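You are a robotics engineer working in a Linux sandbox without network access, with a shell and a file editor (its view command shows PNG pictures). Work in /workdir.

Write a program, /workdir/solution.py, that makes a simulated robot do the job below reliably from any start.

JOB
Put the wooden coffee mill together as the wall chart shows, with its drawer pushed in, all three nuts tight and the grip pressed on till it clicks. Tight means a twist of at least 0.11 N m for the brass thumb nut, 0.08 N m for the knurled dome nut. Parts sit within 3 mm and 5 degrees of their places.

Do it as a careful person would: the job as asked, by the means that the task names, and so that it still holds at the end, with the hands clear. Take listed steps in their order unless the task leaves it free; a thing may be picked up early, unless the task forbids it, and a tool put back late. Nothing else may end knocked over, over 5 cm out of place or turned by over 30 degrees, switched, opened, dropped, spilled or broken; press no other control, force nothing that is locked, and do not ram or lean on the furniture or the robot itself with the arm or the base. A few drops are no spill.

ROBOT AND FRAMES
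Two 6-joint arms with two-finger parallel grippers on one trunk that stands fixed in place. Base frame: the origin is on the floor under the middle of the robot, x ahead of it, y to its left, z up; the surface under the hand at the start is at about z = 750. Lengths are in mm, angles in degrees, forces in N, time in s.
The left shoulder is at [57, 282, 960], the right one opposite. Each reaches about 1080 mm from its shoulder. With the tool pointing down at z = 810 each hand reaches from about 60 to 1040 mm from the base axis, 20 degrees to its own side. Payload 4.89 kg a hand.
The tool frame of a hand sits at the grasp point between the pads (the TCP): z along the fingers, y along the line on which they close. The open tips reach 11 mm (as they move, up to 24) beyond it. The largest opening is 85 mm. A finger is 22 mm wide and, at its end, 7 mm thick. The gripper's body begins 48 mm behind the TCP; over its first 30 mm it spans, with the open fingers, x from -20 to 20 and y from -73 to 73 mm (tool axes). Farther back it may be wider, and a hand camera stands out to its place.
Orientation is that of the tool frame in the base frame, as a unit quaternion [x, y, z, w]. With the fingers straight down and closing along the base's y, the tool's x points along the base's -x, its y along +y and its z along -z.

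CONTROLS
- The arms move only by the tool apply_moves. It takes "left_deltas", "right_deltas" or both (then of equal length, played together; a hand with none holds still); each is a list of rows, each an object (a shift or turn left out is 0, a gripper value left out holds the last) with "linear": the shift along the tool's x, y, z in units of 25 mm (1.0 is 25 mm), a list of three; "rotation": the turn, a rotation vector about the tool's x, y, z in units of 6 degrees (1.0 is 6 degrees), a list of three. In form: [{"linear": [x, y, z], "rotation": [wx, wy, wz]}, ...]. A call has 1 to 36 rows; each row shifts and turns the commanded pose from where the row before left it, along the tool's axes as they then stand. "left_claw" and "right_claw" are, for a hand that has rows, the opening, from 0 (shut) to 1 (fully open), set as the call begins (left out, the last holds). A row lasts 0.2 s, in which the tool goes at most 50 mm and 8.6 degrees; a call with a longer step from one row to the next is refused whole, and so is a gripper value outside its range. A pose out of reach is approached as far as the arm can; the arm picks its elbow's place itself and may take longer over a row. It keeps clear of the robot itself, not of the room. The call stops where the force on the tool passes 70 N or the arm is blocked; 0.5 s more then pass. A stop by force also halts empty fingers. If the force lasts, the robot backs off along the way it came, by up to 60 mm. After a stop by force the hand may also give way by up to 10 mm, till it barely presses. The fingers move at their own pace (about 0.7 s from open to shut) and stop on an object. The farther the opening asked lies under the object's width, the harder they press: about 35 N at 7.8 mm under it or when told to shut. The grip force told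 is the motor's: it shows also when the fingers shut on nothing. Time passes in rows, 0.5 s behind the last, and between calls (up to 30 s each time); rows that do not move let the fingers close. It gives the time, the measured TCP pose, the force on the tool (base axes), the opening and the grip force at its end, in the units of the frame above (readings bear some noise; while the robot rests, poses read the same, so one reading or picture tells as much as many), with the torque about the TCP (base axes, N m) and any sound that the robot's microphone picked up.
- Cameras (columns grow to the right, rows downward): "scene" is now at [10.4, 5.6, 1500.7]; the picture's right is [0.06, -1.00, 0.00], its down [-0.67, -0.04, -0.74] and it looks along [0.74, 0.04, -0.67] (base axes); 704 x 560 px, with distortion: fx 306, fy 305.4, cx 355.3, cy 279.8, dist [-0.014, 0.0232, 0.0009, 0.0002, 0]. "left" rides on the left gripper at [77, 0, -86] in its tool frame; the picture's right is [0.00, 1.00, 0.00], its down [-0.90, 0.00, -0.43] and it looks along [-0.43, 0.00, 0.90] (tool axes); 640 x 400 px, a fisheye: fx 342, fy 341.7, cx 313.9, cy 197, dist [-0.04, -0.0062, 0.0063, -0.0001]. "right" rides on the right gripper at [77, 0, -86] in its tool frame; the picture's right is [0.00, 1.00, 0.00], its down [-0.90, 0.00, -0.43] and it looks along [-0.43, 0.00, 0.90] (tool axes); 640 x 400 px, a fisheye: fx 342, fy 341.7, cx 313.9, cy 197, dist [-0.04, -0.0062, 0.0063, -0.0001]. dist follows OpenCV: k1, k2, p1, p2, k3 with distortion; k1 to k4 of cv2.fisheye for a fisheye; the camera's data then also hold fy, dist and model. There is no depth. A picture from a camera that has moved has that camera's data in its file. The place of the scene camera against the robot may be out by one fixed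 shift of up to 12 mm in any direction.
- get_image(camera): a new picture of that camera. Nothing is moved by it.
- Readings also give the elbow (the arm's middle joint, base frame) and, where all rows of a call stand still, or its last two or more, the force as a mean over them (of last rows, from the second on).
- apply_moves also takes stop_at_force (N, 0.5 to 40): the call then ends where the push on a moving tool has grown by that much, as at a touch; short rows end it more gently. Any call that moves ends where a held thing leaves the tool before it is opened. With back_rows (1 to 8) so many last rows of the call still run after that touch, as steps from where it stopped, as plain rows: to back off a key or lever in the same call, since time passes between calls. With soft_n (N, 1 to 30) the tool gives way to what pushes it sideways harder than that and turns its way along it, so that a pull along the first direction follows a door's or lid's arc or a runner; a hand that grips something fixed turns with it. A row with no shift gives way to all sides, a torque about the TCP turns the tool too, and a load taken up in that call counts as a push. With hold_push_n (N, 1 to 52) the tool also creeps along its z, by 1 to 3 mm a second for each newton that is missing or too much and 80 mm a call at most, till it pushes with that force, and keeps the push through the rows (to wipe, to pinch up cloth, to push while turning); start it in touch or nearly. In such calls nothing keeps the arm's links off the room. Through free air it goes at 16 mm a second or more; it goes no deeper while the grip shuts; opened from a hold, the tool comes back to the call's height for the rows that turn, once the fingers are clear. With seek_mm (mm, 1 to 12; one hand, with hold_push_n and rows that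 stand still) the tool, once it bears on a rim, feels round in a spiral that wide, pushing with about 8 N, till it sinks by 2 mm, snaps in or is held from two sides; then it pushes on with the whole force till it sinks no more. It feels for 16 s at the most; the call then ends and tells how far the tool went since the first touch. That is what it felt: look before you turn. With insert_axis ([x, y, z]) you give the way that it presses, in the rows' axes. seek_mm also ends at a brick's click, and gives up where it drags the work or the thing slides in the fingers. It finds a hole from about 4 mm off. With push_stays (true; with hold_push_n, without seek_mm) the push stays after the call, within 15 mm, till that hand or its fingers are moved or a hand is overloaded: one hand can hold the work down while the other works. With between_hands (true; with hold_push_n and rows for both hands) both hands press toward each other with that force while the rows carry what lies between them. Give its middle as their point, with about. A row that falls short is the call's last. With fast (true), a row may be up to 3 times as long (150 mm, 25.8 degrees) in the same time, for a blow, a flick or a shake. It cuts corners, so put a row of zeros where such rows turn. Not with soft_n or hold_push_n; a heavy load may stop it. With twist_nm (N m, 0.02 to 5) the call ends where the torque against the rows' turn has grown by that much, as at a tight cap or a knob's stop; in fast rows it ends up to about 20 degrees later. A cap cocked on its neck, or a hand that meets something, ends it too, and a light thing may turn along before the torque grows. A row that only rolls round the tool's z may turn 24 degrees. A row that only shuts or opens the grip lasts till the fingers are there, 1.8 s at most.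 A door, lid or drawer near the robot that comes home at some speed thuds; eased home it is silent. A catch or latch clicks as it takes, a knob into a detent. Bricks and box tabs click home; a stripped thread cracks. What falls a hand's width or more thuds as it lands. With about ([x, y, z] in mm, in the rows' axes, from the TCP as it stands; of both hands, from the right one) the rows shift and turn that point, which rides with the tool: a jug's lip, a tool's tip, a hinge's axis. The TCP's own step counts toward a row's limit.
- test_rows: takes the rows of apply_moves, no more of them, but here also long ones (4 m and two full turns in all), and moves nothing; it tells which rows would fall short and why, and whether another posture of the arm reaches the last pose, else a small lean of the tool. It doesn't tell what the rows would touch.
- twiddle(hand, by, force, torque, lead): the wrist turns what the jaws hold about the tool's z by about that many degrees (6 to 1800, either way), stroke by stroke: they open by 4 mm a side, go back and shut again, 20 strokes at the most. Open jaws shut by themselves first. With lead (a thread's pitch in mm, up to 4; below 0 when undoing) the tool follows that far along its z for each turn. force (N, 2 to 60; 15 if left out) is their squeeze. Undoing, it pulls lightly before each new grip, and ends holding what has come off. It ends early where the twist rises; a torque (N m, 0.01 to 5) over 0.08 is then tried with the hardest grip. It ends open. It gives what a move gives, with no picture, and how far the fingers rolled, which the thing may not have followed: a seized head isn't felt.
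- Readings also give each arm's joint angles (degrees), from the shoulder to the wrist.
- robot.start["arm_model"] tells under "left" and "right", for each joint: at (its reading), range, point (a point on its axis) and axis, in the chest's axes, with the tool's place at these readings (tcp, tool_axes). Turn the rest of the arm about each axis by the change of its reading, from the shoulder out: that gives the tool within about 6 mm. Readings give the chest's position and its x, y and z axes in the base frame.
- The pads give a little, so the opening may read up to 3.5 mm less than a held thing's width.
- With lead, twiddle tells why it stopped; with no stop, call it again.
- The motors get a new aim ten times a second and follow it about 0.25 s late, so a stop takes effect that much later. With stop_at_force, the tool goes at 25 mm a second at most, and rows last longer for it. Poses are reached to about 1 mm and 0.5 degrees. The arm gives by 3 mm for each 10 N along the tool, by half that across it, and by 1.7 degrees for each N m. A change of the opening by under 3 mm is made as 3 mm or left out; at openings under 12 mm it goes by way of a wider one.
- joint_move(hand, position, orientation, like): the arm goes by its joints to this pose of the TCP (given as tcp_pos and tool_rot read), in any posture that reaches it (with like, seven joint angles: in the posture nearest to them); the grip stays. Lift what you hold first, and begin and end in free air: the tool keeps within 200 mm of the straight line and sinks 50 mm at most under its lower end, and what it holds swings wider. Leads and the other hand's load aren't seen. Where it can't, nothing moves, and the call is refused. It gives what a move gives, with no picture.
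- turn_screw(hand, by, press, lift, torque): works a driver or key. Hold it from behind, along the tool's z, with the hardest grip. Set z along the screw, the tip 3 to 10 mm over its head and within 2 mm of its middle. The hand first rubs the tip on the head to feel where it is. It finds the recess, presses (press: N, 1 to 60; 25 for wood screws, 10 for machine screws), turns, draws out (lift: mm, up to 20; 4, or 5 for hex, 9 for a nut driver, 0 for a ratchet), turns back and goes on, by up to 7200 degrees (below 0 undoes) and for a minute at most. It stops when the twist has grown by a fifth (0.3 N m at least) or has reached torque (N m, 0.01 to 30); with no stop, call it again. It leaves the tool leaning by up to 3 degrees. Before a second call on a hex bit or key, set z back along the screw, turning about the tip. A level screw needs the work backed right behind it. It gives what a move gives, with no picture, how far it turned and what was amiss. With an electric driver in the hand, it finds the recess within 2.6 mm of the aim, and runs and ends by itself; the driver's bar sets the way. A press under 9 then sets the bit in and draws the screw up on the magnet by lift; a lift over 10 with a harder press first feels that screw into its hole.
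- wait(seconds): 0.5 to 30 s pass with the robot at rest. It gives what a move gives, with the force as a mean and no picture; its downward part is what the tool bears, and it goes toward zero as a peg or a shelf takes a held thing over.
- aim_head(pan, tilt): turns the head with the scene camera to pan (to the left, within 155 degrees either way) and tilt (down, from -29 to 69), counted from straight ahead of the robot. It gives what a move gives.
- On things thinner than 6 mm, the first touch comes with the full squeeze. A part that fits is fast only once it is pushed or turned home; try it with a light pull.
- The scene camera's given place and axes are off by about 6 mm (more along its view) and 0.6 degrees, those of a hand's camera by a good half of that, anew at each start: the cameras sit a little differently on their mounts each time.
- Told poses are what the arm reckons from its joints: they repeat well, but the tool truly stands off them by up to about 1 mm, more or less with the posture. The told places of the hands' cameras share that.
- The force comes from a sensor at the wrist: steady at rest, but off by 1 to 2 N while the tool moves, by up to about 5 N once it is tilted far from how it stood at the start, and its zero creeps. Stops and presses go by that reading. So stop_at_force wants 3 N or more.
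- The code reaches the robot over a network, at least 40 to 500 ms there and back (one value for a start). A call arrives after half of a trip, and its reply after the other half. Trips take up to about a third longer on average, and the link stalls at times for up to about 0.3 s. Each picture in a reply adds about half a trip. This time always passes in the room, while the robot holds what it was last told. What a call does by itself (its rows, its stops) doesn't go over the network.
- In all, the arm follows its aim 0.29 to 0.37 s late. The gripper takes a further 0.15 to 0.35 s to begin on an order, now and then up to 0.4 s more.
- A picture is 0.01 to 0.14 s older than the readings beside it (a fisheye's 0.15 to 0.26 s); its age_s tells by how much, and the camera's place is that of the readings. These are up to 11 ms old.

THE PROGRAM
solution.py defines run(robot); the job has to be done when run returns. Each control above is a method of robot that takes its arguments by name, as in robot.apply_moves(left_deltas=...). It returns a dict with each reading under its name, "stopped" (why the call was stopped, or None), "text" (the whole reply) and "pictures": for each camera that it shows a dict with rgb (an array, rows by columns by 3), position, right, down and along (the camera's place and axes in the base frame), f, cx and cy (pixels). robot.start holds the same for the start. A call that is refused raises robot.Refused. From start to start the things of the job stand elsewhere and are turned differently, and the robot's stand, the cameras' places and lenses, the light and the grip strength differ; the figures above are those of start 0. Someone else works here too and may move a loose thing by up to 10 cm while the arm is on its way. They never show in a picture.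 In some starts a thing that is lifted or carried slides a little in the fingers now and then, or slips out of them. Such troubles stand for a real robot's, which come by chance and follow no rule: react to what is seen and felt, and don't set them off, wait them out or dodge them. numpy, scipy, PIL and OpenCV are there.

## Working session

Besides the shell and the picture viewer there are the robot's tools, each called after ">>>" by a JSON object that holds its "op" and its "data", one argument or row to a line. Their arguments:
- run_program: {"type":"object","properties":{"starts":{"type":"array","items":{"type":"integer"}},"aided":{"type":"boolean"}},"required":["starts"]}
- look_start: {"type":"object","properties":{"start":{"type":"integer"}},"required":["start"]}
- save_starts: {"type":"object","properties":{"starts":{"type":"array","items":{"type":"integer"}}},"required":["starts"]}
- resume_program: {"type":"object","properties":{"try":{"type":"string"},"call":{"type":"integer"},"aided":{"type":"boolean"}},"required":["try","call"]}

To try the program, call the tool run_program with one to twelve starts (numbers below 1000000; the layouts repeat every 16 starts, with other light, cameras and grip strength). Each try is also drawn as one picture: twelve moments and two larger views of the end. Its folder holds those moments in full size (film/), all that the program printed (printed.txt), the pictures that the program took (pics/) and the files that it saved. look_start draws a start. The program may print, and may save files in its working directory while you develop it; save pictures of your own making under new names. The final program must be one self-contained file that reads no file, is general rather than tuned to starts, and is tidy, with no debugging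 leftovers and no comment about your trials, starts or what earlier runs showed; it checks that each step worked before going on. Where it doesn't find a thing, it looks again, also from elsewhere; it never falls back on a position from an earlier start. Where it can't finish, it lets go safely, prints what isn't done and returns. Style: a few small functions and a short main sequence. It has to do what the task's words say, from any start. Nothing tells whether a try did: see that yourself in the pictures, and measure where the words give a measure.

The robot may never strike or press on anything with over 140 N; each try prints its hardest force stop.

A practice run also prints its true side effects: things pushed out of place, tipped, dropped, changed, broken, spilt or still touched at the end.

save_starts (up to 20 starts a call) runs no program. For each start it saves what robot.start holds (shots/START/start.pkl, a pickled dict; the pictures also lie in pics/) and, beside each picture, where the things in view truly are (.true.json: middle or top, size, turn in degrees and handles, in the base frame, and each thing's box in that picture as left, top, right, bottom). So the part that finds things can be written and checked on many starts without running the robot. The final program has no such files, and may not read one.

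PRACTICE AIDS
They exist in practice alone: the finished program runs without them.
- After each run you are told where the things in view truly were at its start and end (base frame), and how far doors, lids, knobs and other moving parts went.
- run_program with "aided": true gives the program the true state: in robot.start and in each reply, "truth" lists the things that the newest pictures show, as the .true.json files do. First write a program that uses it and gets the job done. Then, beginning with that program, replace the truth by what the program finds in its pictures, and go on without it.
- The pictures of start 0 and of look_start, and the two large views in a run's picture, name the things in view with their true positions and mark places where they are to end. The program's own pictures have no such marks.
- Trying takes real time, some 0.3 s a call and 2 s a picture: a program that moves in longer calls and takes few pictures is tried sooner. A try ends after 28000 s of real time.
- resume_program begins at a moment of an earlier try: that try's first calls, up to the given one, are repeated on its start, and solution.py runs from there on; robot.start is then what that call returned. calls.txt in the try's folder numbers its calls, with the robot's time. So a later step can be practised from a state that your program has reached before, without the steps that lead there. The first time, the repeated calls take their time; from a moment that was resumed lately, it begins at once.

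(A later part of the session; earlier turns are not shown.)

```bash
cd /workdir; mkdir -p dev; cat > dev/base.py <<'E'
import numpy as np, cv2, os, pickle
from scipy.spatial.transform import Rotation as Rot

DOWN = Rot.from_quat([0, 1, 0, 0])
def Rz(a): return Rot.from_euler('z', a, degrees=True)
def Ry(a): return Rot.from_euler('y', a, degrees=True)
def Rx(a): return Rot.from_euler('x', a, degrees=True)

class Arm:
    def __init__(s, robot, side):
        s.robot, s.side = robot, side
        s.take(robot.start)
    def take(s, r):
        s.r = r
        s.p = np.array(r[s.side + '_tcp_pos'], float)
        s.R = Rot.from_quat(r[s.side + '_tool_rot'])
        s.f = np.array(r[s.side + '_force'], float)
        s.gap = r[s.side + '_finger_gap']
        return r
    def rows(s, p, R, step=40., turn=8.):
        dv = (s.R.inv() * R).as_rotvec()
        n = max(1, int(np.ceil(max(np.linalg.norm(p - s.p) / step, np.degrees(np.linalg.norm(dv)) / turn))))
        out = []
        for i in range(n):
            Ri = s.R * Rot.from_rotvec(dv * i / n)
            out.append({'linear': (Ri.inv().apply((p - s.p) / n) / 25).tolist(), 'rotation': (np.degrees(dv) / n / 6).tolist()})
        return out
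    def go(s, p, R=None, claw=None, step=40., **kw):
        p = np.array(p, float); R = s.R if R is None else R
        rows = s.rows(p, R, step)
        while rows:
            a = {s.side + '_deltas': rows[:36]}
            if claw is not None: a[s.side + '_claw'] = claw
            r = s.take(s.robot.apply_moves(**a, **kw))
            rows = rows[36:]
            if r['stopped']: break
        print(s.side, 'go', p.round(1), '->', s.p, 'rot err %.2f' % np.degrees((s.R.inv() * R).magnitude()), s.f, s.gap, r['stopped'], list(r['pictures']), r['t'])
        return r
    def look(s):
        return s.robot.get_image(camera=s.side)['pictures'][s.side]
E
cat > dev/e1.py <<'E'
def run(robot):
    print(os.getcwd(), os.listdir('.'))
    L, R = Arm(robot, 'left'), Arm(robot, 'right')
    Rc = Ry(-64.5) * DOWN
    off = Rc.apply([77, 0, -86])
    r = L.go(np.array([900, 120, 1146]) - off, Rc)
    print(r['text'])
    L.look()
    for y, z in [(240, 1200), (120, 1200), (0, 1200), (0, 1100), (120, 1100), (240, 1100),(240,1030),(120,1030),(0,1030)]:
        L.go(np.array([1040, y, z]) - off, Rc)
        L.look()
E
cat dev/base.py dev/e1.py > solution.py
```

```text
(no output)
```

>>> {"op": "run_program", "data": {
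  "starts": [0]
}}

```text
start 0: the program ran to its end; ended at 15 s after 20 calls; force stops 0; side effects: none; picture: runs/003_start0/film.png
truly, at the start (base frame, mm): coffee mill body middle [790.0, 120.0, 820.0], turned -90.0 degrees; grounds drawer middle [819.0, 331.0, 773.0], turned -90.0 degrees; black bridge middle [794.0, 237.0, 765.0], turned 0.0 degrees; mill spindle middle [827.0, -115.0, 813.0], turned -90.0 degrees; grinding ring middle [899.0, -111.0, 764.0], turned -90.0 degrees; copper hopper middle [887.0, -13.0, 773.0], turned -90.0 degrees; white spacer middle [723.0, -59.0, 760.0], turned -153.0 degrees; setting wheel middle [746.0, 11.0, 758.0], turned 59.0 degrees; mill crank middle [814.0, -23.0, 765.0], turned -90.0 degrees; brass thumb nut middle [724.0, 359.0, 761.0], turned -90.0 degrees; brass thumb nut middle [724.0, 307.0, 761.0], turned -90.0 degrees; knurled dome nut middle [765.0, -109.0, 764.0], turned -90.0 degrees; wooden crank grip middle [720.0, -118.0, 767.0], turned -62.0 degrees; bar spoon middle [725.0, -310.0, 754.0], turned 88.0 degrees; mug middle [770.0, 445.0, 797.0], turned 110.0 degrees; blue ice cream ball middle [813.0, -220.0, 779.0], turned -10.0 degrees
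truly, at the end (base frame, mm): coffee mill body middle [790.0, 120.0, 820.0], turned -90.0 degrees; grounds drawer middle [819.0, 331.0, 773.0], turned -90.0 degrees; black bridge middle [794.0, 237.0, 765.0], turned 0.0 degrees; mill spindle middle [827.0, -115.0, 813.0], turned -90.0 degrees; grinding ring middle [899.0, -111.0, 764.0], turned -90.0 degrees; copper hopper middle [887.0, -13.0, 773.0], turned -90.0 degrees; white spacer middle [723.0, -59.0, 760.0], turned -153.0 degrees; setting wheel middle [746.0, 11.0, 758.0], turned 59.0 degrees; mill crank middle [814.0, -23.0, 765.0], turned -90.0 degrees; brass thumb nut middle [724.0, 359.0, 761.0], turned -90.0 degrees; brass thumb nut middle [724.0, 307.0, 761.0], turned -90.0 degrees; knurled dome nut middle [765.0, -109.0, 764.0], turned -90.0 degrees; wooden crank grip middle [720.0, -118.0, 767.0], turned -62.0 degrees; syrup pump middle [1118.0, 395.0, 959.0], slid to -0.0 (shut 0.0, open 13.0); foil lid of the white yoghurt bottle middle [1079.0, 160.0, 846.0]; foil lid of the frosted yoghurt bottle middle [1139.0, 149.0, 846.0]
truly, parts that move: syrup pump slides from 0 (shut) to 13 (open) mm: -0 at the start, -0 to -0 on the way, -0 at the end
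/workdir/runs/003_start0 ['.link', 'solution.py', 'printed.txt', 'pics']
left go [1010.8  120.  1178.5] -> [1010.7  120.  1179.1] rot err 0.27 [-0.8 -1.8 -0.3] 85.1 None [] 3.9
t: 3.9
left_tcp_pos: [1010.7, 120.0, 1179.1]
left_tool_rot: [-0.002, 0.845, -0.001, 0.534]
left_force: [-0.8, -1.8, -0.3]
left_ft_torque: [0.05, -0.04, 0.16]
left_finger_gap: 85.1
left_gripper_force: 0.1
left_joint angles: [12.6, 54.2, 0.0, 38.2, 156.4, 101.4, 5.7]
left_elbow: [395.2, 338.0, 1209.0]
right_tcp_pos: [563.4, -200.8, 1084.7]
right_tool_rot: [0.0, 1.0, 0.0, 0.0]
right_force: [0.0, -0.2, -0.8]
right_ft_torque: [0.03, 0.0, 0.01]
right_finger_gap: 85.1
right_gripper_force: 0.0
right_joint angles: [9.4, 6.0, 0.0, 92.2, 98.2, 90.0, 9.5]
right_elbow: [102.9, -406.0, 1382.9]
left joints allow a turn about the tool's z of: [180.0, -170.0]
chest position: [0.0, -0.1, 960.0]
chest axes: [[1.0, 0.0, 0.0], [0.0, 1.0, 0.0], [0.0, 0.0, 1.0]]
head pan, tilt: [3.3, 42.4]
left go [1150.8  240.  1232.5] -> [1070.4  172.6 1202.7] rot err 0.16 [-0.1 -1.9  0.3] 85.1 None [] 5.5
left go [1150.8  120.  1232.5] -> [1070.6  172.1 1202.4] rot err 0.16 [-0.3 -2.   0.3] 85.1 None [] 7.3
left go [1150.8    0.  1232.5] -> [1070.4  170.1 1201.9] rot err 0.16 [-0.1 -1.8 -0.3] 85.1 None [] 8.3
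left go [1150.8    0.  1132.5] -> [1070.6  168.2 1201.1] rot err 0.52 [-0.4 -1.7  0.3] 85.1 None [] 9.3
left go [1150.8  120.  1132.5] -> [1070.7  167.1 1199.1] rot err 0.59 [-0.2 -2.  -0.3] 85.1 None [] 10.3
left go [1150.8  240.  1132.5] -> [1075.3  173.9 1192.4] rot err 0.59 [ 0.  -1.4 -0.5] 85.1 None [] 11.3
left go [1150.8  240.  1062.5] -> [1083.8  183.2 1175.3] rot err 0.67 [ 0.  -2.1 -0.4] 85.1 None [] 12.3
left go [1150.8  120.  1062.5] -> [1084.7  181.4 1170.6] rot err 0.67 [-0.5 -1.9 -0.1] 85.1 None [] 13.4
left go [1150.8    0.  1062.5] -> [1084.5  179.5 1169.2] rot err 0.59 [ 0.1 -1.2  0. ] 85.1 None [] 14.4
```

```bash
cd /workdir; ls -R runs/003_start0; cat runs/003_start0/calls.txt | head -30; python3 -c "
import cv2,glob
fs=sorted(glob.glob('runs/003_start0/pics/*left.png'))
print(fs)
for i,f in enumerate([fs[1],fs[2]]):
    im=cv2.imread(f)[::-1,::-1]
    cv2.imwrite(f'pics/c{i}.png',cv2.resize(im,None,fx=2.5,fy=2.5,interpolation=cv2.INTER_CUBIC))
"
```

```text
runs/003_start0:
calls.txt
film
film.png
pics
printed.txt
solution.py

runs/003_start0/film:
00_0s.png
01_0s.png
02_5s.png
03_5s.png
04_5s.png
05_5s.png
06_11s.png
07_11s.png
08_11s.png
09_11s.png
10_15s.png
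11_15s.png

runs/003_start0/pics:
000_left.json
000_left.png
000_right.json
000_right.png
000_scene.json
000_scene.png
002_left.json
002_left.png
005_left.json
005_left.png
007_left.json
007_left.png
009_left.json
009_left.png
011_left.json
011_left.png
013_left.json
013_left.png
016_left.json
016_left.png
018_left.json
018_left.png
020_left.json
020_left.png
022_left.json
022_left.png
1 3.9 s apply_moves
2 4.0 s get_image
3 5.5 s apply_moves
4 5.5 s get_image
5 7.3 s apply_moves
6 7.4 s get_image
7 8.3 s apply_moves
8 8.4 s get_image
9 9.3 s apply_moves
10 9.4 s get_image
11 10.3 s apply_moves
12 10.4 s get_image
13 11.3 s apply_moves
14 11.4 s get_image
15 12.3 s apply_moves
16 12.4 s get_image
17 13.4 s apply_moves
18 13.4 s get_image
19 14.4 s apply_moves
20 14.5 s get_image
['runs/003_start0/pics/000_left.png', 'runs/003_start0/pics/002_left.png', 'runs/003_start0/pics/005_left.png', 'runs/003_start0/pics/007_left.png', 'runs/003_start0/pics/009_left.png', 'runs/003_start0/pics/011_left.png', 'runs/003_start0/pics/013_left.png', 'runs/003_start0/pics/016_left.png', 'runs/003_start0/pics/018_left.png', 'runs/003_start0/pics/020_left.png', 'runs/003_start0/pics/022_left.png']
```

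View /workdir/pics/c1.png

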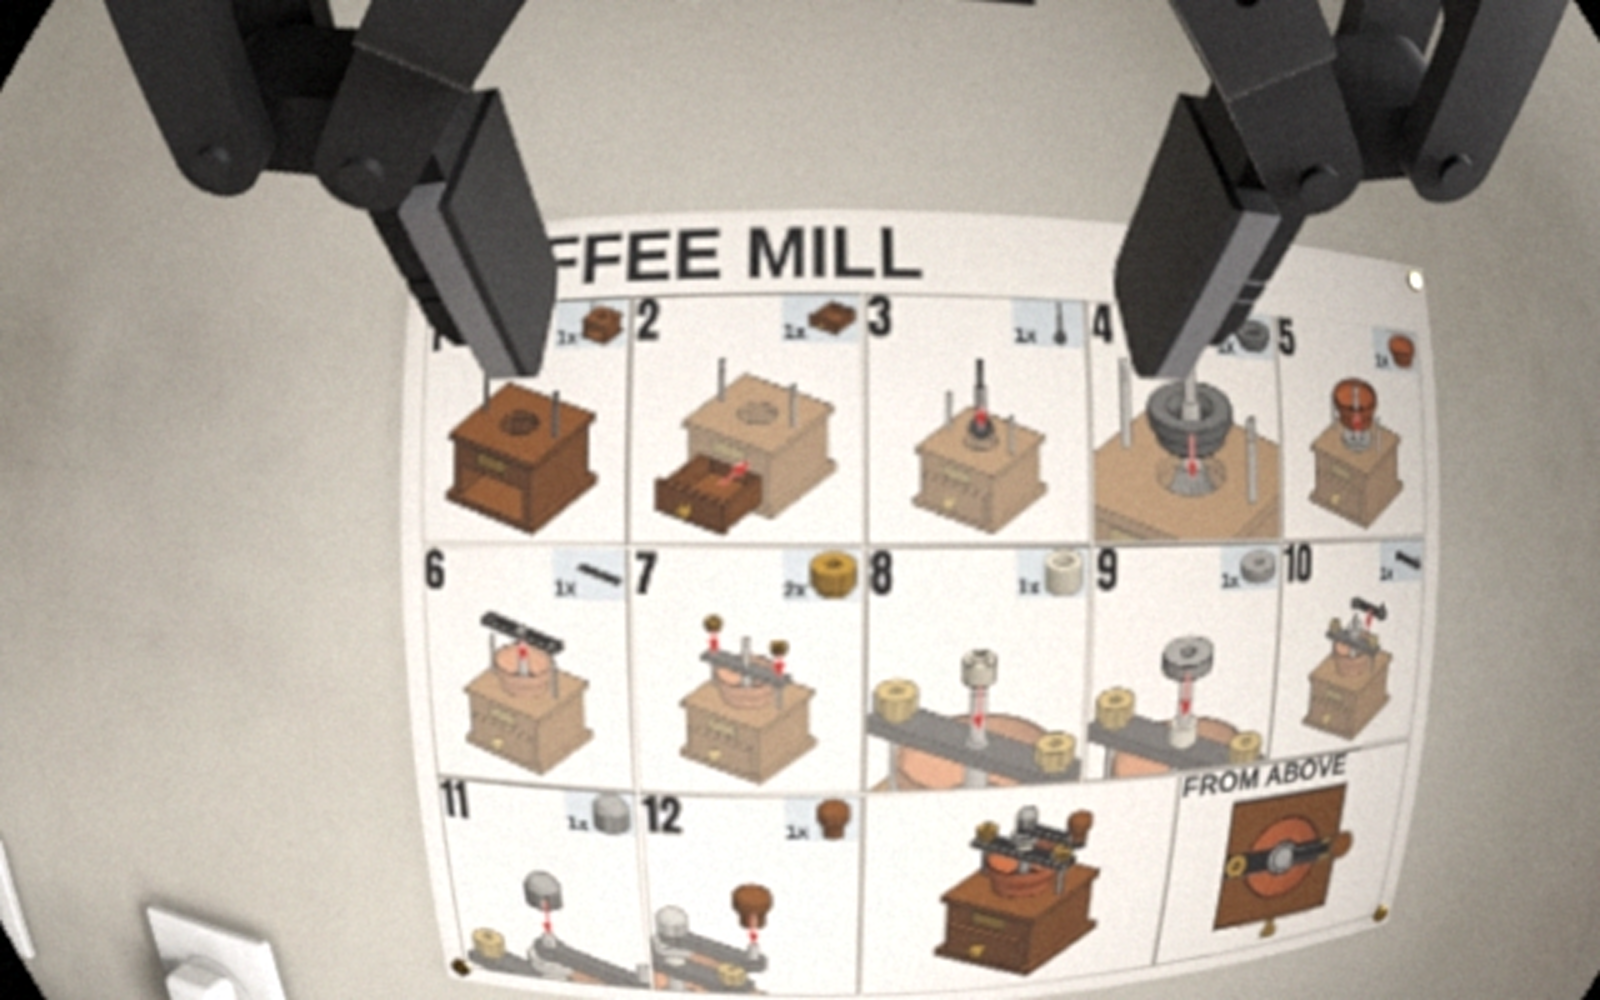

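```bash
cd /workdir; cat > dev/e2.py <<'E'
def aim(A, target, dist, pitch, yaw=0):
    """camera at dist from target; tool pitched forward by pitch"""
    Rc = Rz(yaw) * Ry(-pitch) * DOWN
    along = Rc.apply([-0.4318, 0, 0.902])
    cam = np.array(target) - along * dist
    A.go(cam - Rc.apply([77, 0, -86]), Rc)
    return A.look()
def run(robot):
    L, R = Arm(robot, 'left'), Arm(robot, 'right')
    for y, z in [(110, 1190), (-60, 1190), (-60, 1080), (110, 1080)]:
        aim(L, [1130, y, z], 165, 64.5)
    L.go([600, 250, 1050], DOWN)
    # parts
    aim(L, [710, 227, 775], 230, 0)
    aim(L, [690, 134, 765], 230, -10)
    aim(L, [690, 20, 860], 220, 0)
    aim(L, [690, 20, 860], 220, -25)
    aim(L, [630, 20, 800], 220, 30)
    L.go([600, 350, 1050], DOWN)
    aim(R, [727, -215, 830], 220, 20)
    aim(R, [760, -160, 770], 260, -10)
    aim(R, [714, -123, 760], 170, 0)
    aim(R, [650, -150, 760], 170, 0)
    aim(R, [547, -85, 760], 150, 0)
    aim(R, [690, 20, 860], 200, 20, 60)
E
cat dev/base.py dev/e2.py > solution.py
```

```text
(no output)
```

>>> {"op": "run_program", "data": {
  "starts": [11]
}}

```text
start 11: the program ran to its end; ended at 46 s after 32 calls; force stops 0; side effects: none; picture: runs/004_start11/film.png
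truly, at the start (base frame, mm): coffee mill body middle [690.0, 20.0, 820.0], turned -90.0 degrees; grounds drawer middle [716.0, 227.0, 773.0], turned -92.0 degrees; black bridge middle [689.0, 134.0, 765.0], turned -2.0 degrees; mill spindle middle [727.0, -215.0, 813.0], turned -90.0 degrees; grinding ring middle [799.0, -211.0, 764.0], turned -90.0 degrees; copper hopper middle [787.0, -113.0, 773.0], turned -90.0 degrees; white spacer middle [630.0, -221.0, 760.0], turned -60.0 degrees; setting wheel middle [655.0, -91.0, 758.0], turned 100.0 degrees; mill crank middle [714.0, -123.0, 765.0], turned -90.0 degrees; brass thumb nut middle [623.0, 258.0, 761.0], turned -92.0 degrees; brass thumb nut middle [621.0, 206.0, 761.0], turned -92.0 degrees; knurled dome nut middle [652.0, -155.0, 764.0], turned -135.0 degrees; wooden crank grip middle [547.0, -85.0, 763.0], turned -107.0 degrees; mug middle [670.0, 345.0, 797.0], turned 110.0 degrees; left mill tray middle [691.0, 194.0, 756.0], turned -92.0 degrees; opened yoghurt bottle middle [815.0, 250.0, 799.0], turned 80.0 degrees
truly, at the end (base frame, mm): coffee mill body middle [690.0, 20.0, 820.0], turned -90.0 degrees; grounds drawer middle [716.0, 227.0, 773.0], turned -92.0 degrees; black bridge middle [689.0, 134.0, 765.0], turned -2.0 degrees; mill spindle middle [727.0, -215.0, 813.0], turned -90.0 degrees; grinding ring middle [799.0, -211.0, 764.0], turned -90.0 degrees; copper hopper middle [787.0, -113.0, 773.0], turned -90.0 degrees; white spacer middle [630.0, -221.0, 760.0], turned -60.0 degrees; setting wheel middle [655.0, -91.0, 758.0], turned 100.0 degrees; mill crank middle [714.0, -123.0, 765.0], turned -90.0 degrees; brass thumb nut middle [623.0, 258.0, 761.0], turned -92.0 degrees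; brass thumb nut middle [621.0, 206.0, 761.0], turned -92.0 degrees; knurled dome nut middle [652.0, -155.0, 764.0], turned -135.0 degrees; wooden crank grip middle [547.0, -85.0, 763.0], turned -107.0 degrees; right mill tray middle [719.0, -157.0, 759.0], turned -90.0 degrees; mug middle [670.0, 345.0, 797.0], turned 110.0 degrees; paper straw middle [673.0, 531.0, 858.0], turned -84.0 degrees
truly, parts that move: syrup pump slides from 0 (shut) to 13 (open) mm: -0 at the start, -0 to -0 on the way, -0 at the end
left go [1075.8  110.  1222.2] -> [1040.2  120.5 1208.5] rot err 5.02 [ 1.6 -2.2  0.3] 85.1 None [] 3.6
left go [1075.8  -60.  1222.2] -> [1040.5  117.9 1208. ] rot err 4.50 [ 1.7 -3.3  0.8] 85.1 None [] 5.4
left go [1075.8  -60.  1112.2] -> [1040.4  108.8 1201.6] rot err 4.43 [ 2.1 -3.1  0.5] 85.1 None [] 7.2
left go [1075.8  110.  1112.2] -> [1074.5  111.1 1112.9] rot err 0.14 [ 1.9 -3.2  1.1] 85.1 None [] 9.6
left go [ 600.  250. 1050.] -> [ 601.1  247.1 1048.8] rot err 0.36 [ 0.6 -0.5 -0.1] 85.1 None [] 14.0
left go [687.7 227.  896.5] -> [687.5 227.2 895.8] rot err 0.11 [ 0.1 -0.6  0.1] 85.1 None [] 16.0
left go [689.1 134.  888.5] -> [689.  133.9 888.7] rot err 0.02 [0.  0.9 0.1] 85.1 None [] 18.4
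left go [672.   20.  972.4] -> [672.6  20.2 972.3] rot err 0.34 [-0.3 -0.6 -0.9] 85.1 None [] 20.8
left go [721.2  20.  969.5] -> [721.2  20.  970.1] rot err 0.31 [-0.6  0.7 -0.5] 85.1 None [] 23.4
left go [558.2  20.  888.4] -> [557.5  20.2 888.9] rot err 0.38 [ 0.6 -2.5  0.3] 85.1 None [] 26.5
left go [ 600.  350. 1050.] -> [ 599.8  350.4 1050. ] rot err 0.28 [ 0.4 -0.7 -0.4] 85.1 None [] 30.1
right go [ 671.6 -215.   929.5] -> [ 671.6 -214.6  929.6] rot err 0.34 [0.  0.4 0.8] 85.1 None [] 32.4
right go [ 751.1 -160.   922.4] -> [ 751.1 -159.6  923.1] rot err 0.67 [ 0.  -0.3  0. ] 85.1 None [] 35.0
right go [ 717.6 -123.   827.3] -> [ 716.8 -122.9  827.1] rot err 0.51 [ 0.3 -0.2  0.6] 85.1 None [] 37.2
right go [ 653.6 -150.   827.3] -> [ 654.1 -149.7  827.3] rot err 0.34 [-0.1 -0.6  0.1] 85.1 None [] 39.2
right go [559.2 -85.  809.3] -> [558.4 -85.7 809.9] rot err 0.36 [ 0.3 -0.2  0.3] 85.1 None [] 41.4
right go [669.5 -15.6 945.5] -> [669.8 -15.5 945.5] rot err 0.22 [-0.6  0.3 -0.1] 85.1 None [] 44.8
```

```bash
cd /workdir; cat > dev/mont.py <<'E'
import cv2,sys,numpy as np
def mont(fs,out,cols=2,scale=1.5,flip=True,crop=None,label=True):
    ims=[]
    for f in fs:
        im=cv2.imread(f) if isinstance(f,str) else f
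        if flip: im=im[::-1,::-1].copy()
        if crop: im=im[crop[1]:crop[3],crop[0]:crop[2]]
        im=cv2.resize(im,None,fx=scale,fy=scale,interpolation=cv2.INTER_CUBIC)
        if label and isinstance(f,str): cv2.putText(im,f.split('/')[-1][:-4],(5,18),0,0.6,(0,255,255),2)
        ims.append(im)
    h=max(i.shape[0] for i in ims); w=max(i.shape[1] for i in ims)
    ims=[cv2.copyMakeBorder(i,0,h-i.shape[0],0,w-i.shape[1],0) for i in ims]
    while len(ims)%cols: ims.append(np.zeros_like(ims[0]))
    cv2.imwrite(out,np.vstack([np.hstack(ims[i:i+cols]) for i in range(0,len(ims),cols)]))
E
ls runs/004_start11/pics/*.png; python3 -c "
import sys,glob; sys.path.insert(0,'dev')
from mont import *
fs=sorted(glob.glob('runs/004_start11/pics/*.png'))[3:]
mont(fs[3:4],'pics/a.png',1,2.5)
mont(fs[4:9]+fs[14:],'pics/b.png',2,1.5)
mont(fs[9:14],'pics/c.png',2,1.5)
"
```

```text
runs/004_start11/pics/000_left.png
runs/004_start11/pics/000_right.png
runs/004_start11/pics/000_scene.png
runs/004_start11/pics/002_left.png
runs/004_start11/pics/005_left.png
runs/004_start11/pics/007_left.png
runs/004_start11/pics/009_left.png
runs/004_start11/pics/013_left.png
runs/004_start11/pics/015_left.png
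runs/004_start11/pics/018_left.png
runs/004_start11/pics/020_left.png
runs/004_start11/pics/023_left.png
runs/004_start11/pics/027_right.png
runs/004_start11/pics/029_right.png
runs/004_start11/pics/031_right.png
runs/004_start11/pics/034_right.png
runs/004_start11/pics/036_right.png
runs/004_start11/pics/039_right.png
```

View /workdir/pics/a.png

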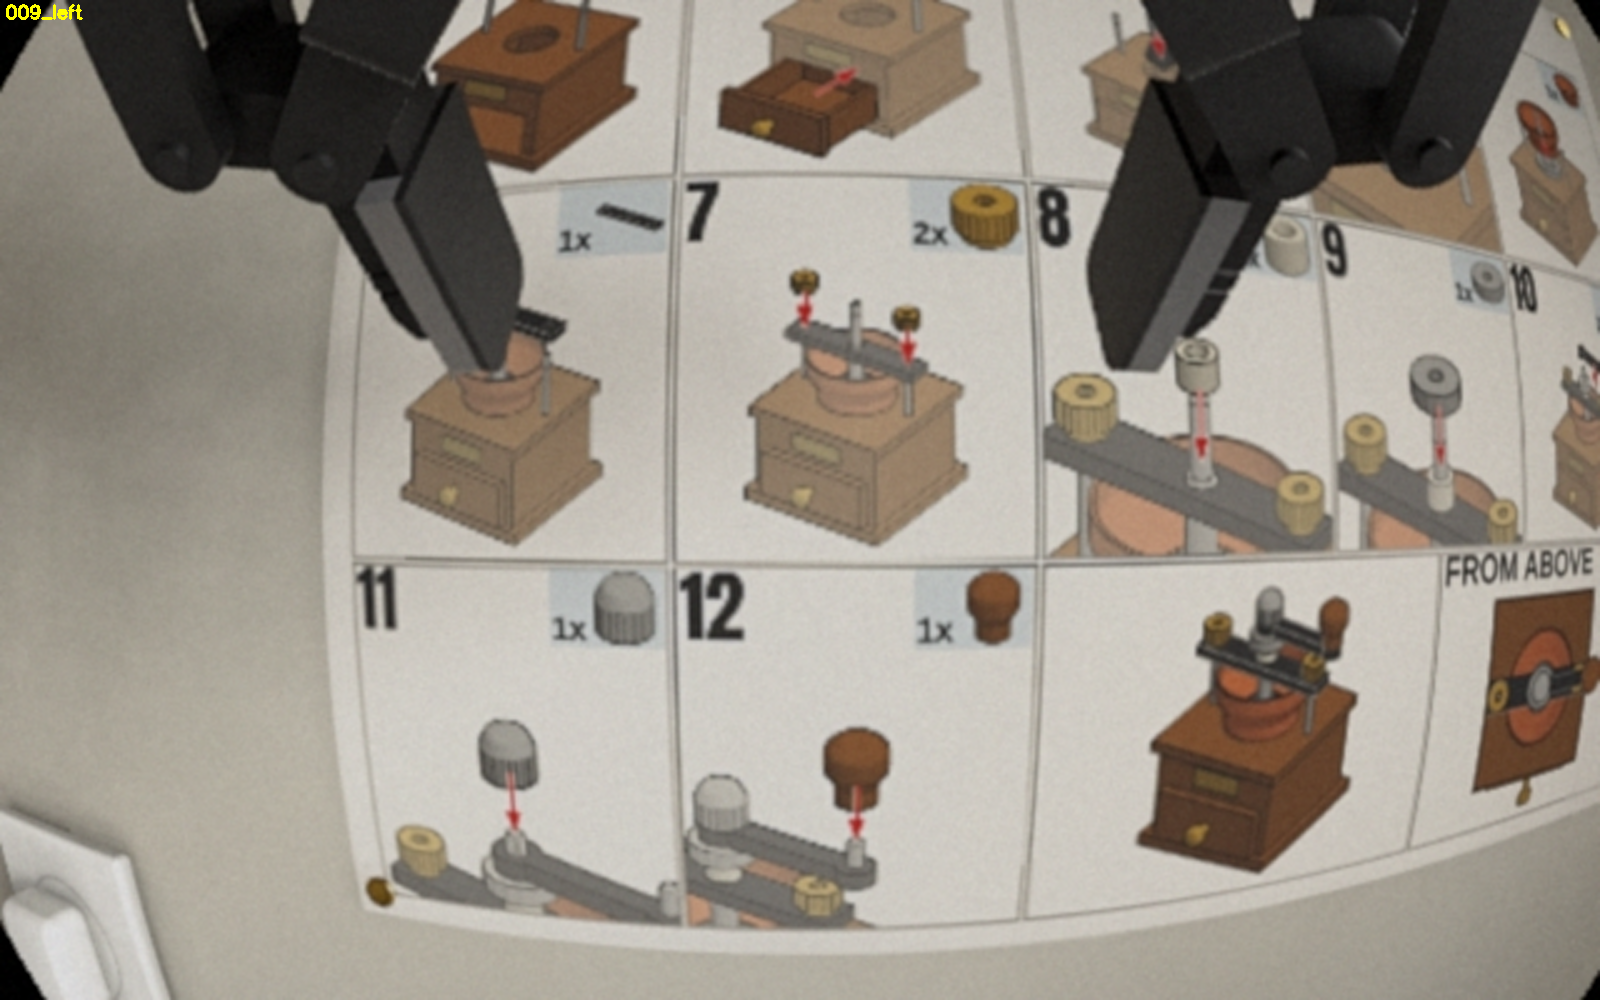

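View /workdir/pics/b.png

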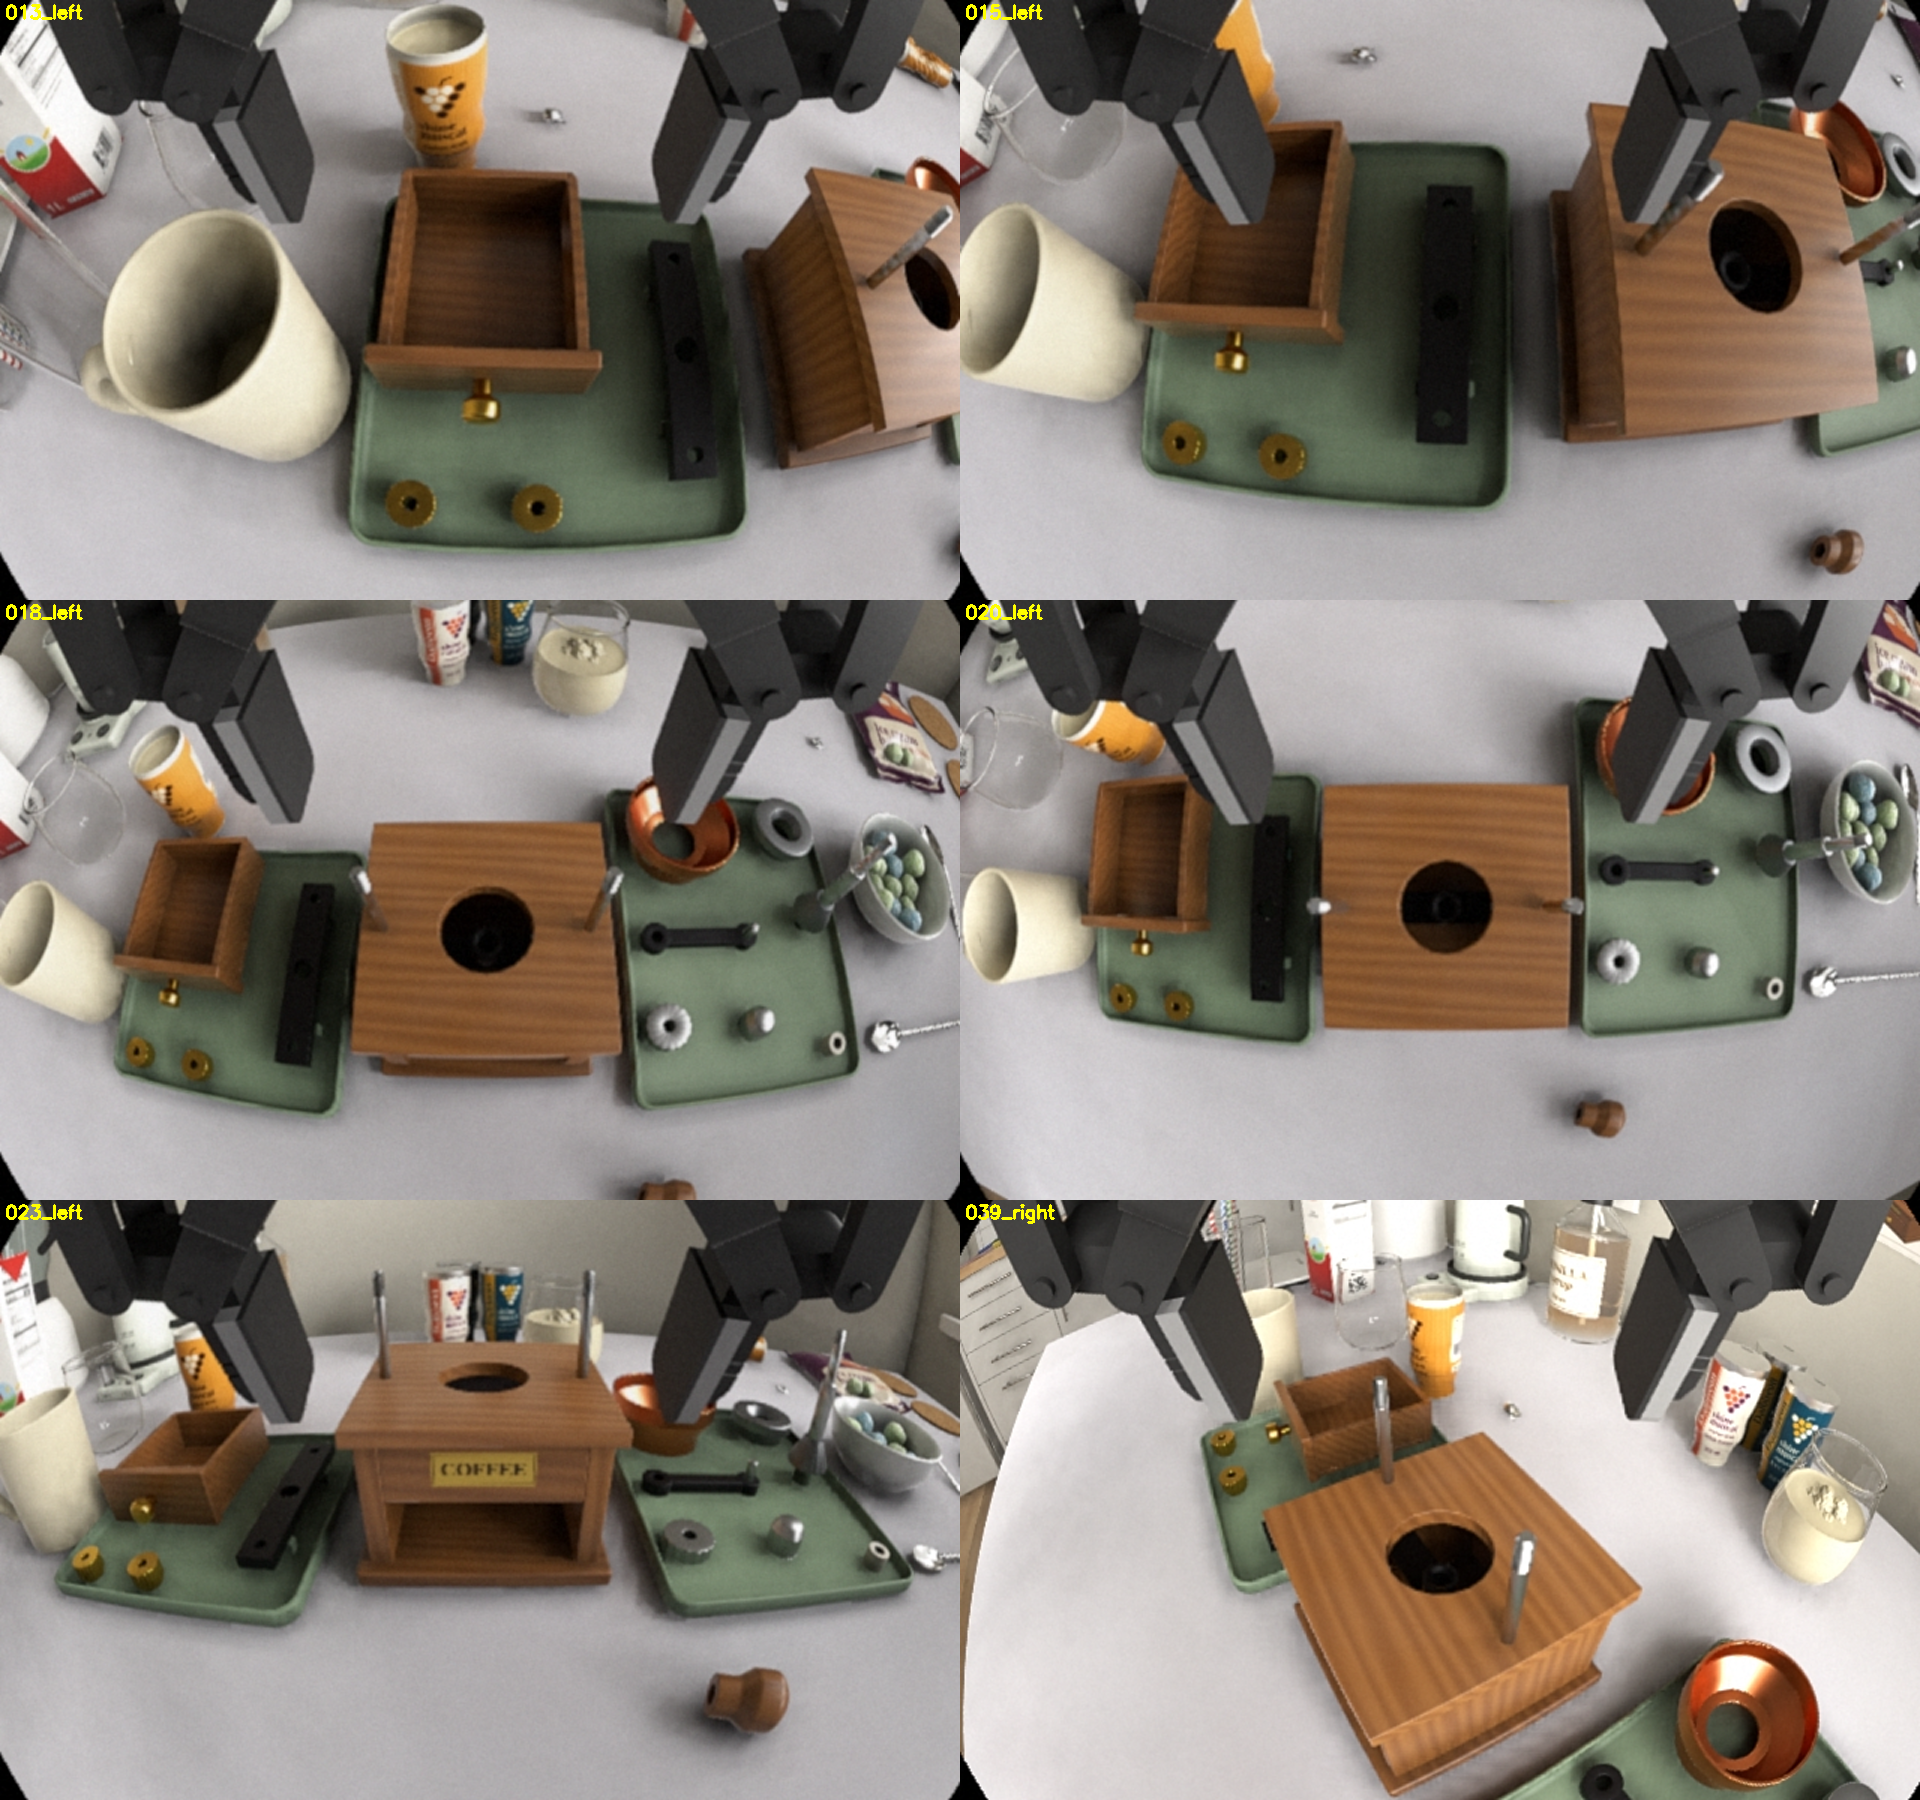

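View /workdir/pics/c.png

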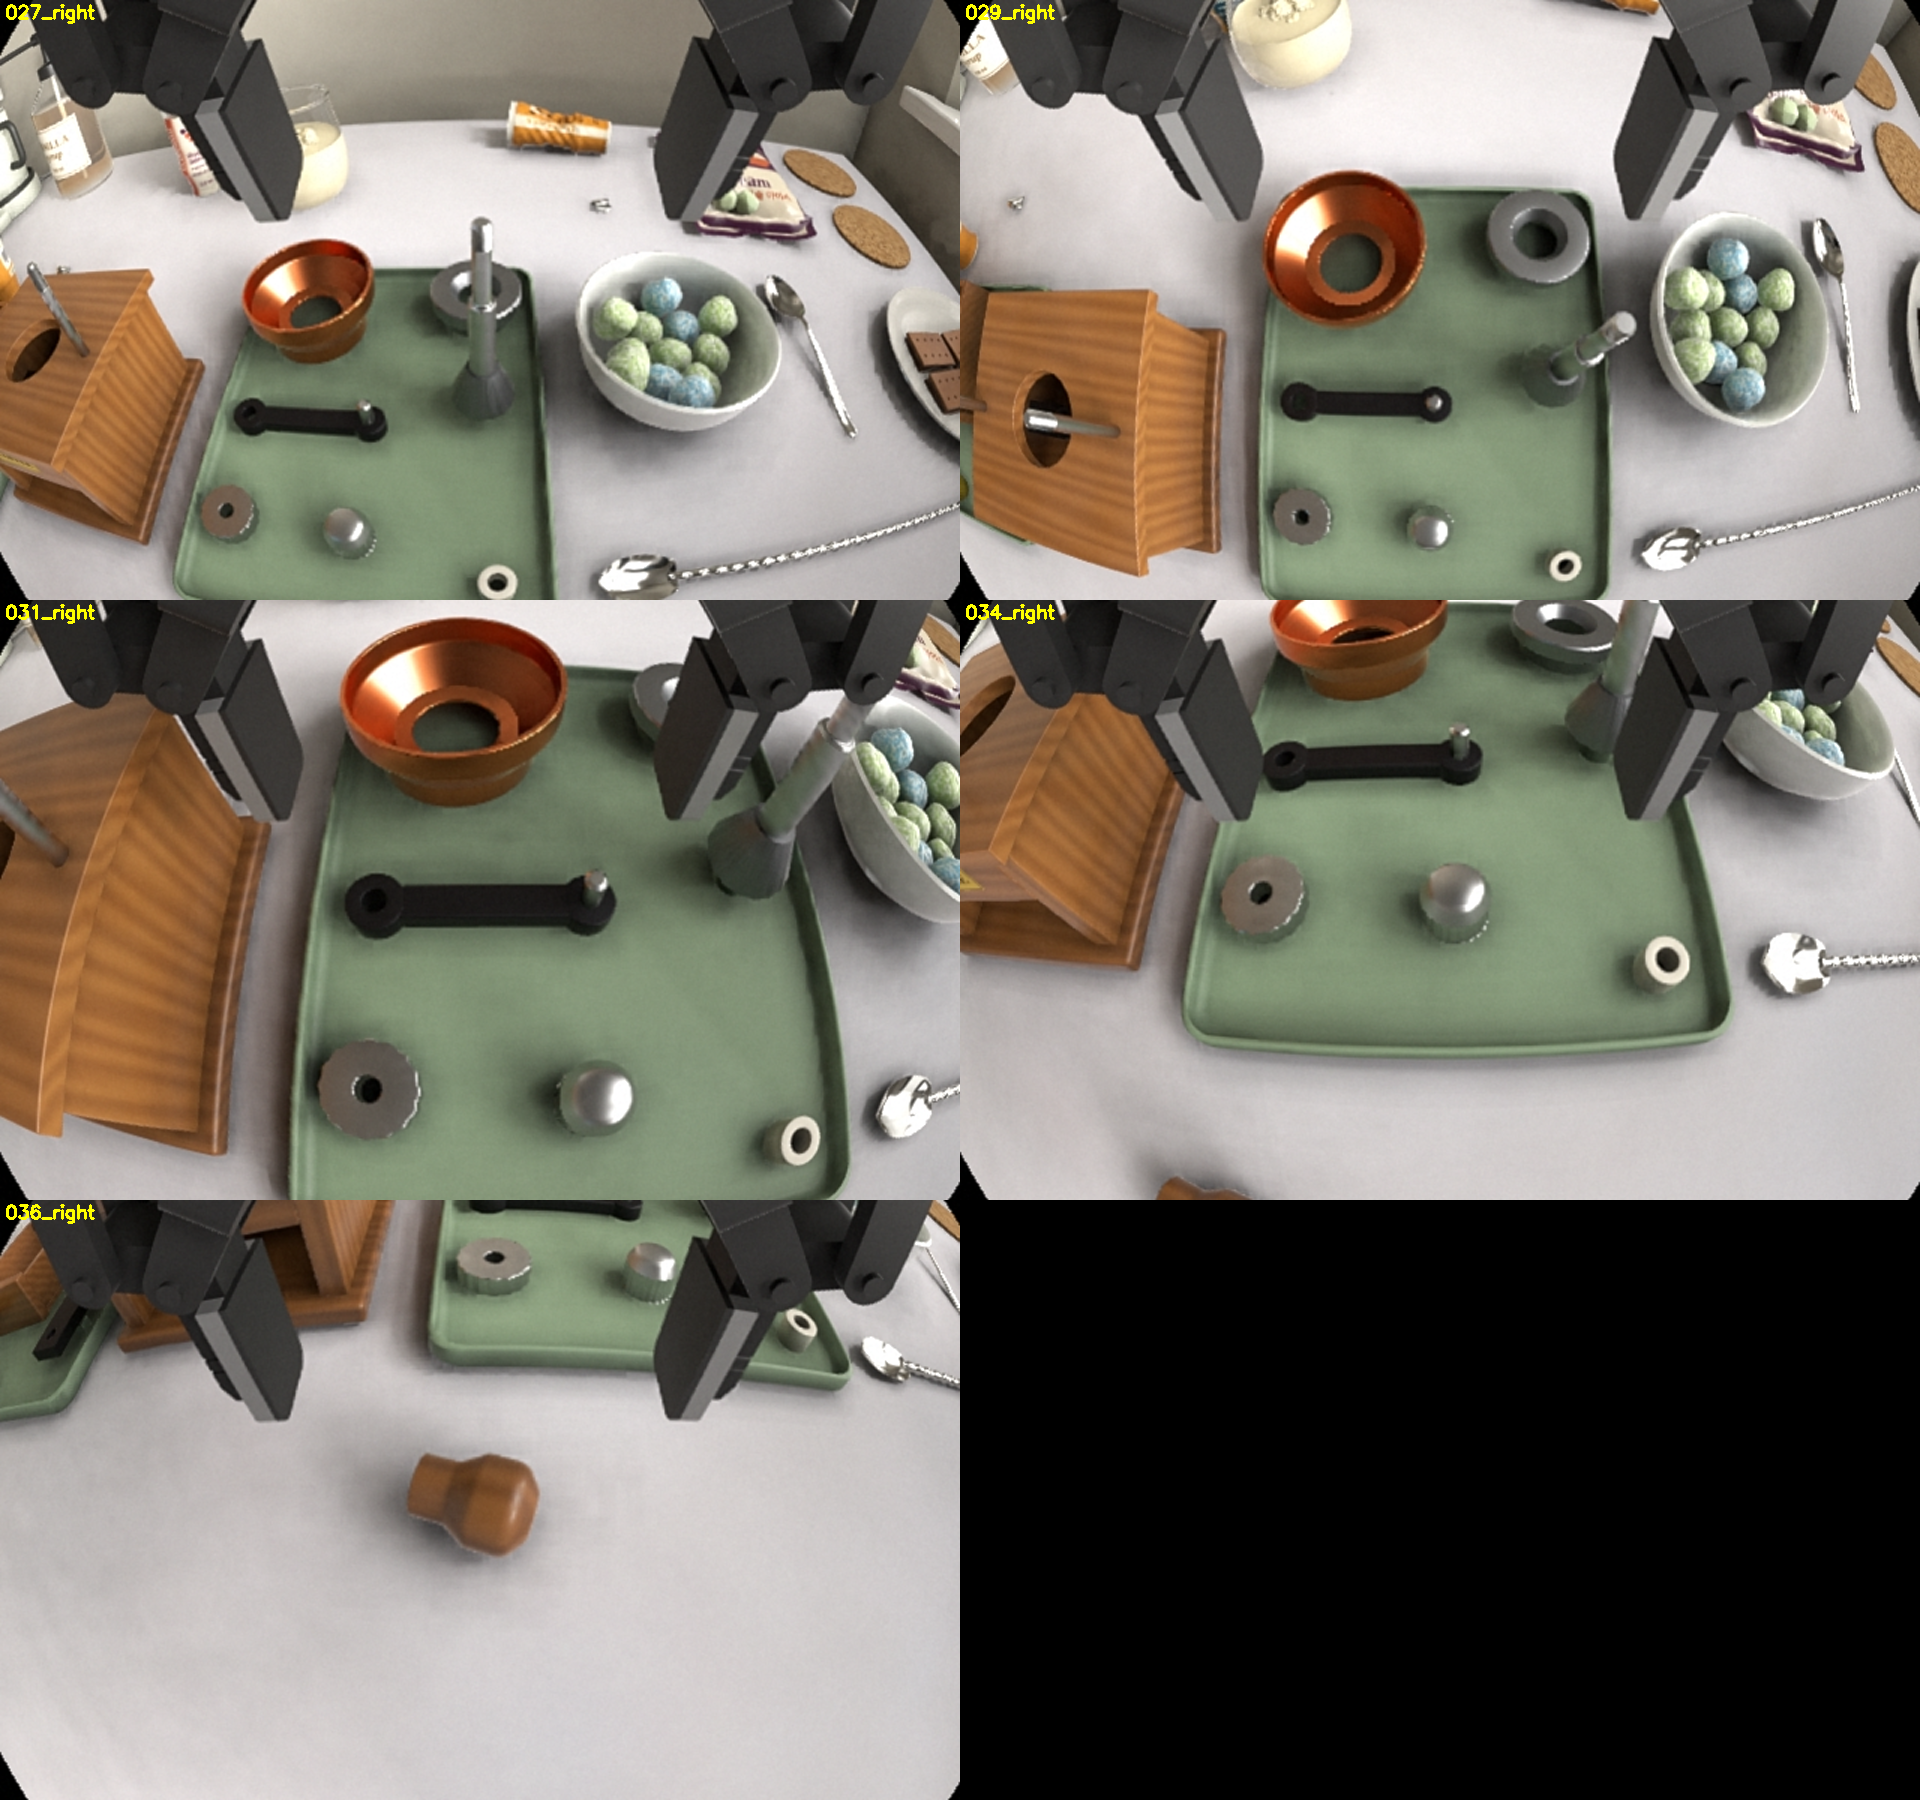

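```bash
cd /workdir; cat > dev/e3.py <<'E'
PICS = []
def aim(A, name, target, dist, pitch, yaw=0):
    Rc = Rz(yaw) * Ry(-pitch) * DOWN
    along = Rc.apply([-0.4318, 0, 0.902])
    cam = np.array(target) - along * dist
    p = cam - Rc.apply([77, 0, -86])
    if np.linalg.norm(p[:2] - A.p[:2]) > 20 or (A.R.inv() * Rc).magnitude() > 0.3:
        h = max(A.p[2], p[2], 960)
        if h > A.p[2] + 1: A.go([A.p[0], A.p[1], h])
        A.go([p[0], p[1], h], Rc)
    A.go(p, Rc)
    A.take(A.robot.wait(seconds=0.5))
    pic = A.look(); pic['name'] = name; pic['side'] = A.side; pic['tcp'] = A.p; pic['R'] = A.R.as_quat()
    PICS.append(pic)
def run(robot):
    L, R = Arm(robot, 'left'), Arm(robot, 'right')
    L.go([500, 400, 1050], DOWN)
    for i in range(4): R.go([650, -100, 1000], DOWN)
    for i in range(3):
        R.take(robot.apply_moves(right_deltas=[{}])); print('zero', R.p, R.R.as_quat().round(4))
    for i in range(3):
        R.take(robot.apply_moves(right_deltas=[{'linear': [0.008, 0, 0]}])); print('0.2', R.p, R.R.as_quat().round(4))
    for i in range(2):
        r = R.take(robot.wait(seconds=0.5)); print('wait', R.p, R.R.as_quat().round(4))
    print(r['text'])
    for yaw in (0, -60, 60, 120):
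        aim(R, 'body', [690, 20, 840], 200, 0, yaw)
    aim(R, 'body', [690, 20, 840], 190, -25, 0)
    aim(R, 'body', [690, 20, 840], 300, 0, 0)
    aim(R, 'body', [650, 20, 820], 190, 35, 0)
    aim(R, 'body', [690, 20, 860], 200, 35, 60)
    aim(R, 'post', [690, -32, 880], 130, 35, 0)
    aim(R, 'spindle', [727, -215, 850], 140, 35, 0)
    aim(R, 'spindle', [727, -215, 810], 170, 30, 0)
    aim(R, 'spindle', [727, -215, 865], 125, -20, 0)
    aim(R, 'spindle', [727, -215, 850], 140, 35, 60)
    aim(R, 'ring', [799, -211, 765], 140, 0, 90)
    aim(R, 'ring', [799, -211, 765], 190, 30, 90)
    aim(R, 'hopper', [787, -113, 775], 160, -10, 0)
    aim(R, 'hopper', [787, -113, 775], 170, 20, 0)
    aim(R, 'crank', [714, -123, 765], 140, -10, 0)
    aim(R, 'crank', [714, -123, 765], 140, 25, 0)
    aim(R, 'small', [652, -135, 765], 135, 0, 0)
    aim(R, 'small', [652, -135, 765], 135, 30, 0)
    aim(R, 'spacer', [630, -221, 760], 130, 0, 0)
    aim(R, 'spacer', [630, -221, 760], 130, 30, 0)
    aim(R, 'grip', [547, -85, 763], 130, 0, -17)
    aim(R, 'grip', [547, -85, 763], 130, 30, -107)
    R.go([R.p[0], R.p[1], 1000]); R.go([500, -400, 1050], DOWN)
    for yaw in (0, 60, -60, -120):
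        aim(L, 'body', [690, 20, 840], 200, 0, yaw)
    aim(L, 'body', [690, 20, 840], 300, -20, 0)
    aim(L, 'drawer', [716, 227, 780], 200, -15, 0)
    aim(L, 'drawer', [716, 227, 780], 200, 25, 0)
    aim(L, 'drawer', [716, 227, 780], 230, 20, -70)
    aim(L, 'bridge', [689, 134, 765], 220, -10, -90)
    aim(L, 'bridge', [670, 134, 765], 190, 20, -30)
    aim(L, 'nut', [621, 216, 761], 130, 0, 0)
    aim(L, 'nut', [621, 216, 761], 130, 30, 0)
    pickle.dump(PICS, open('survey.pkl', 'wb'))
E
cat dev/base.py dev/e3.py > solution.py
```

```text
(no output)
```

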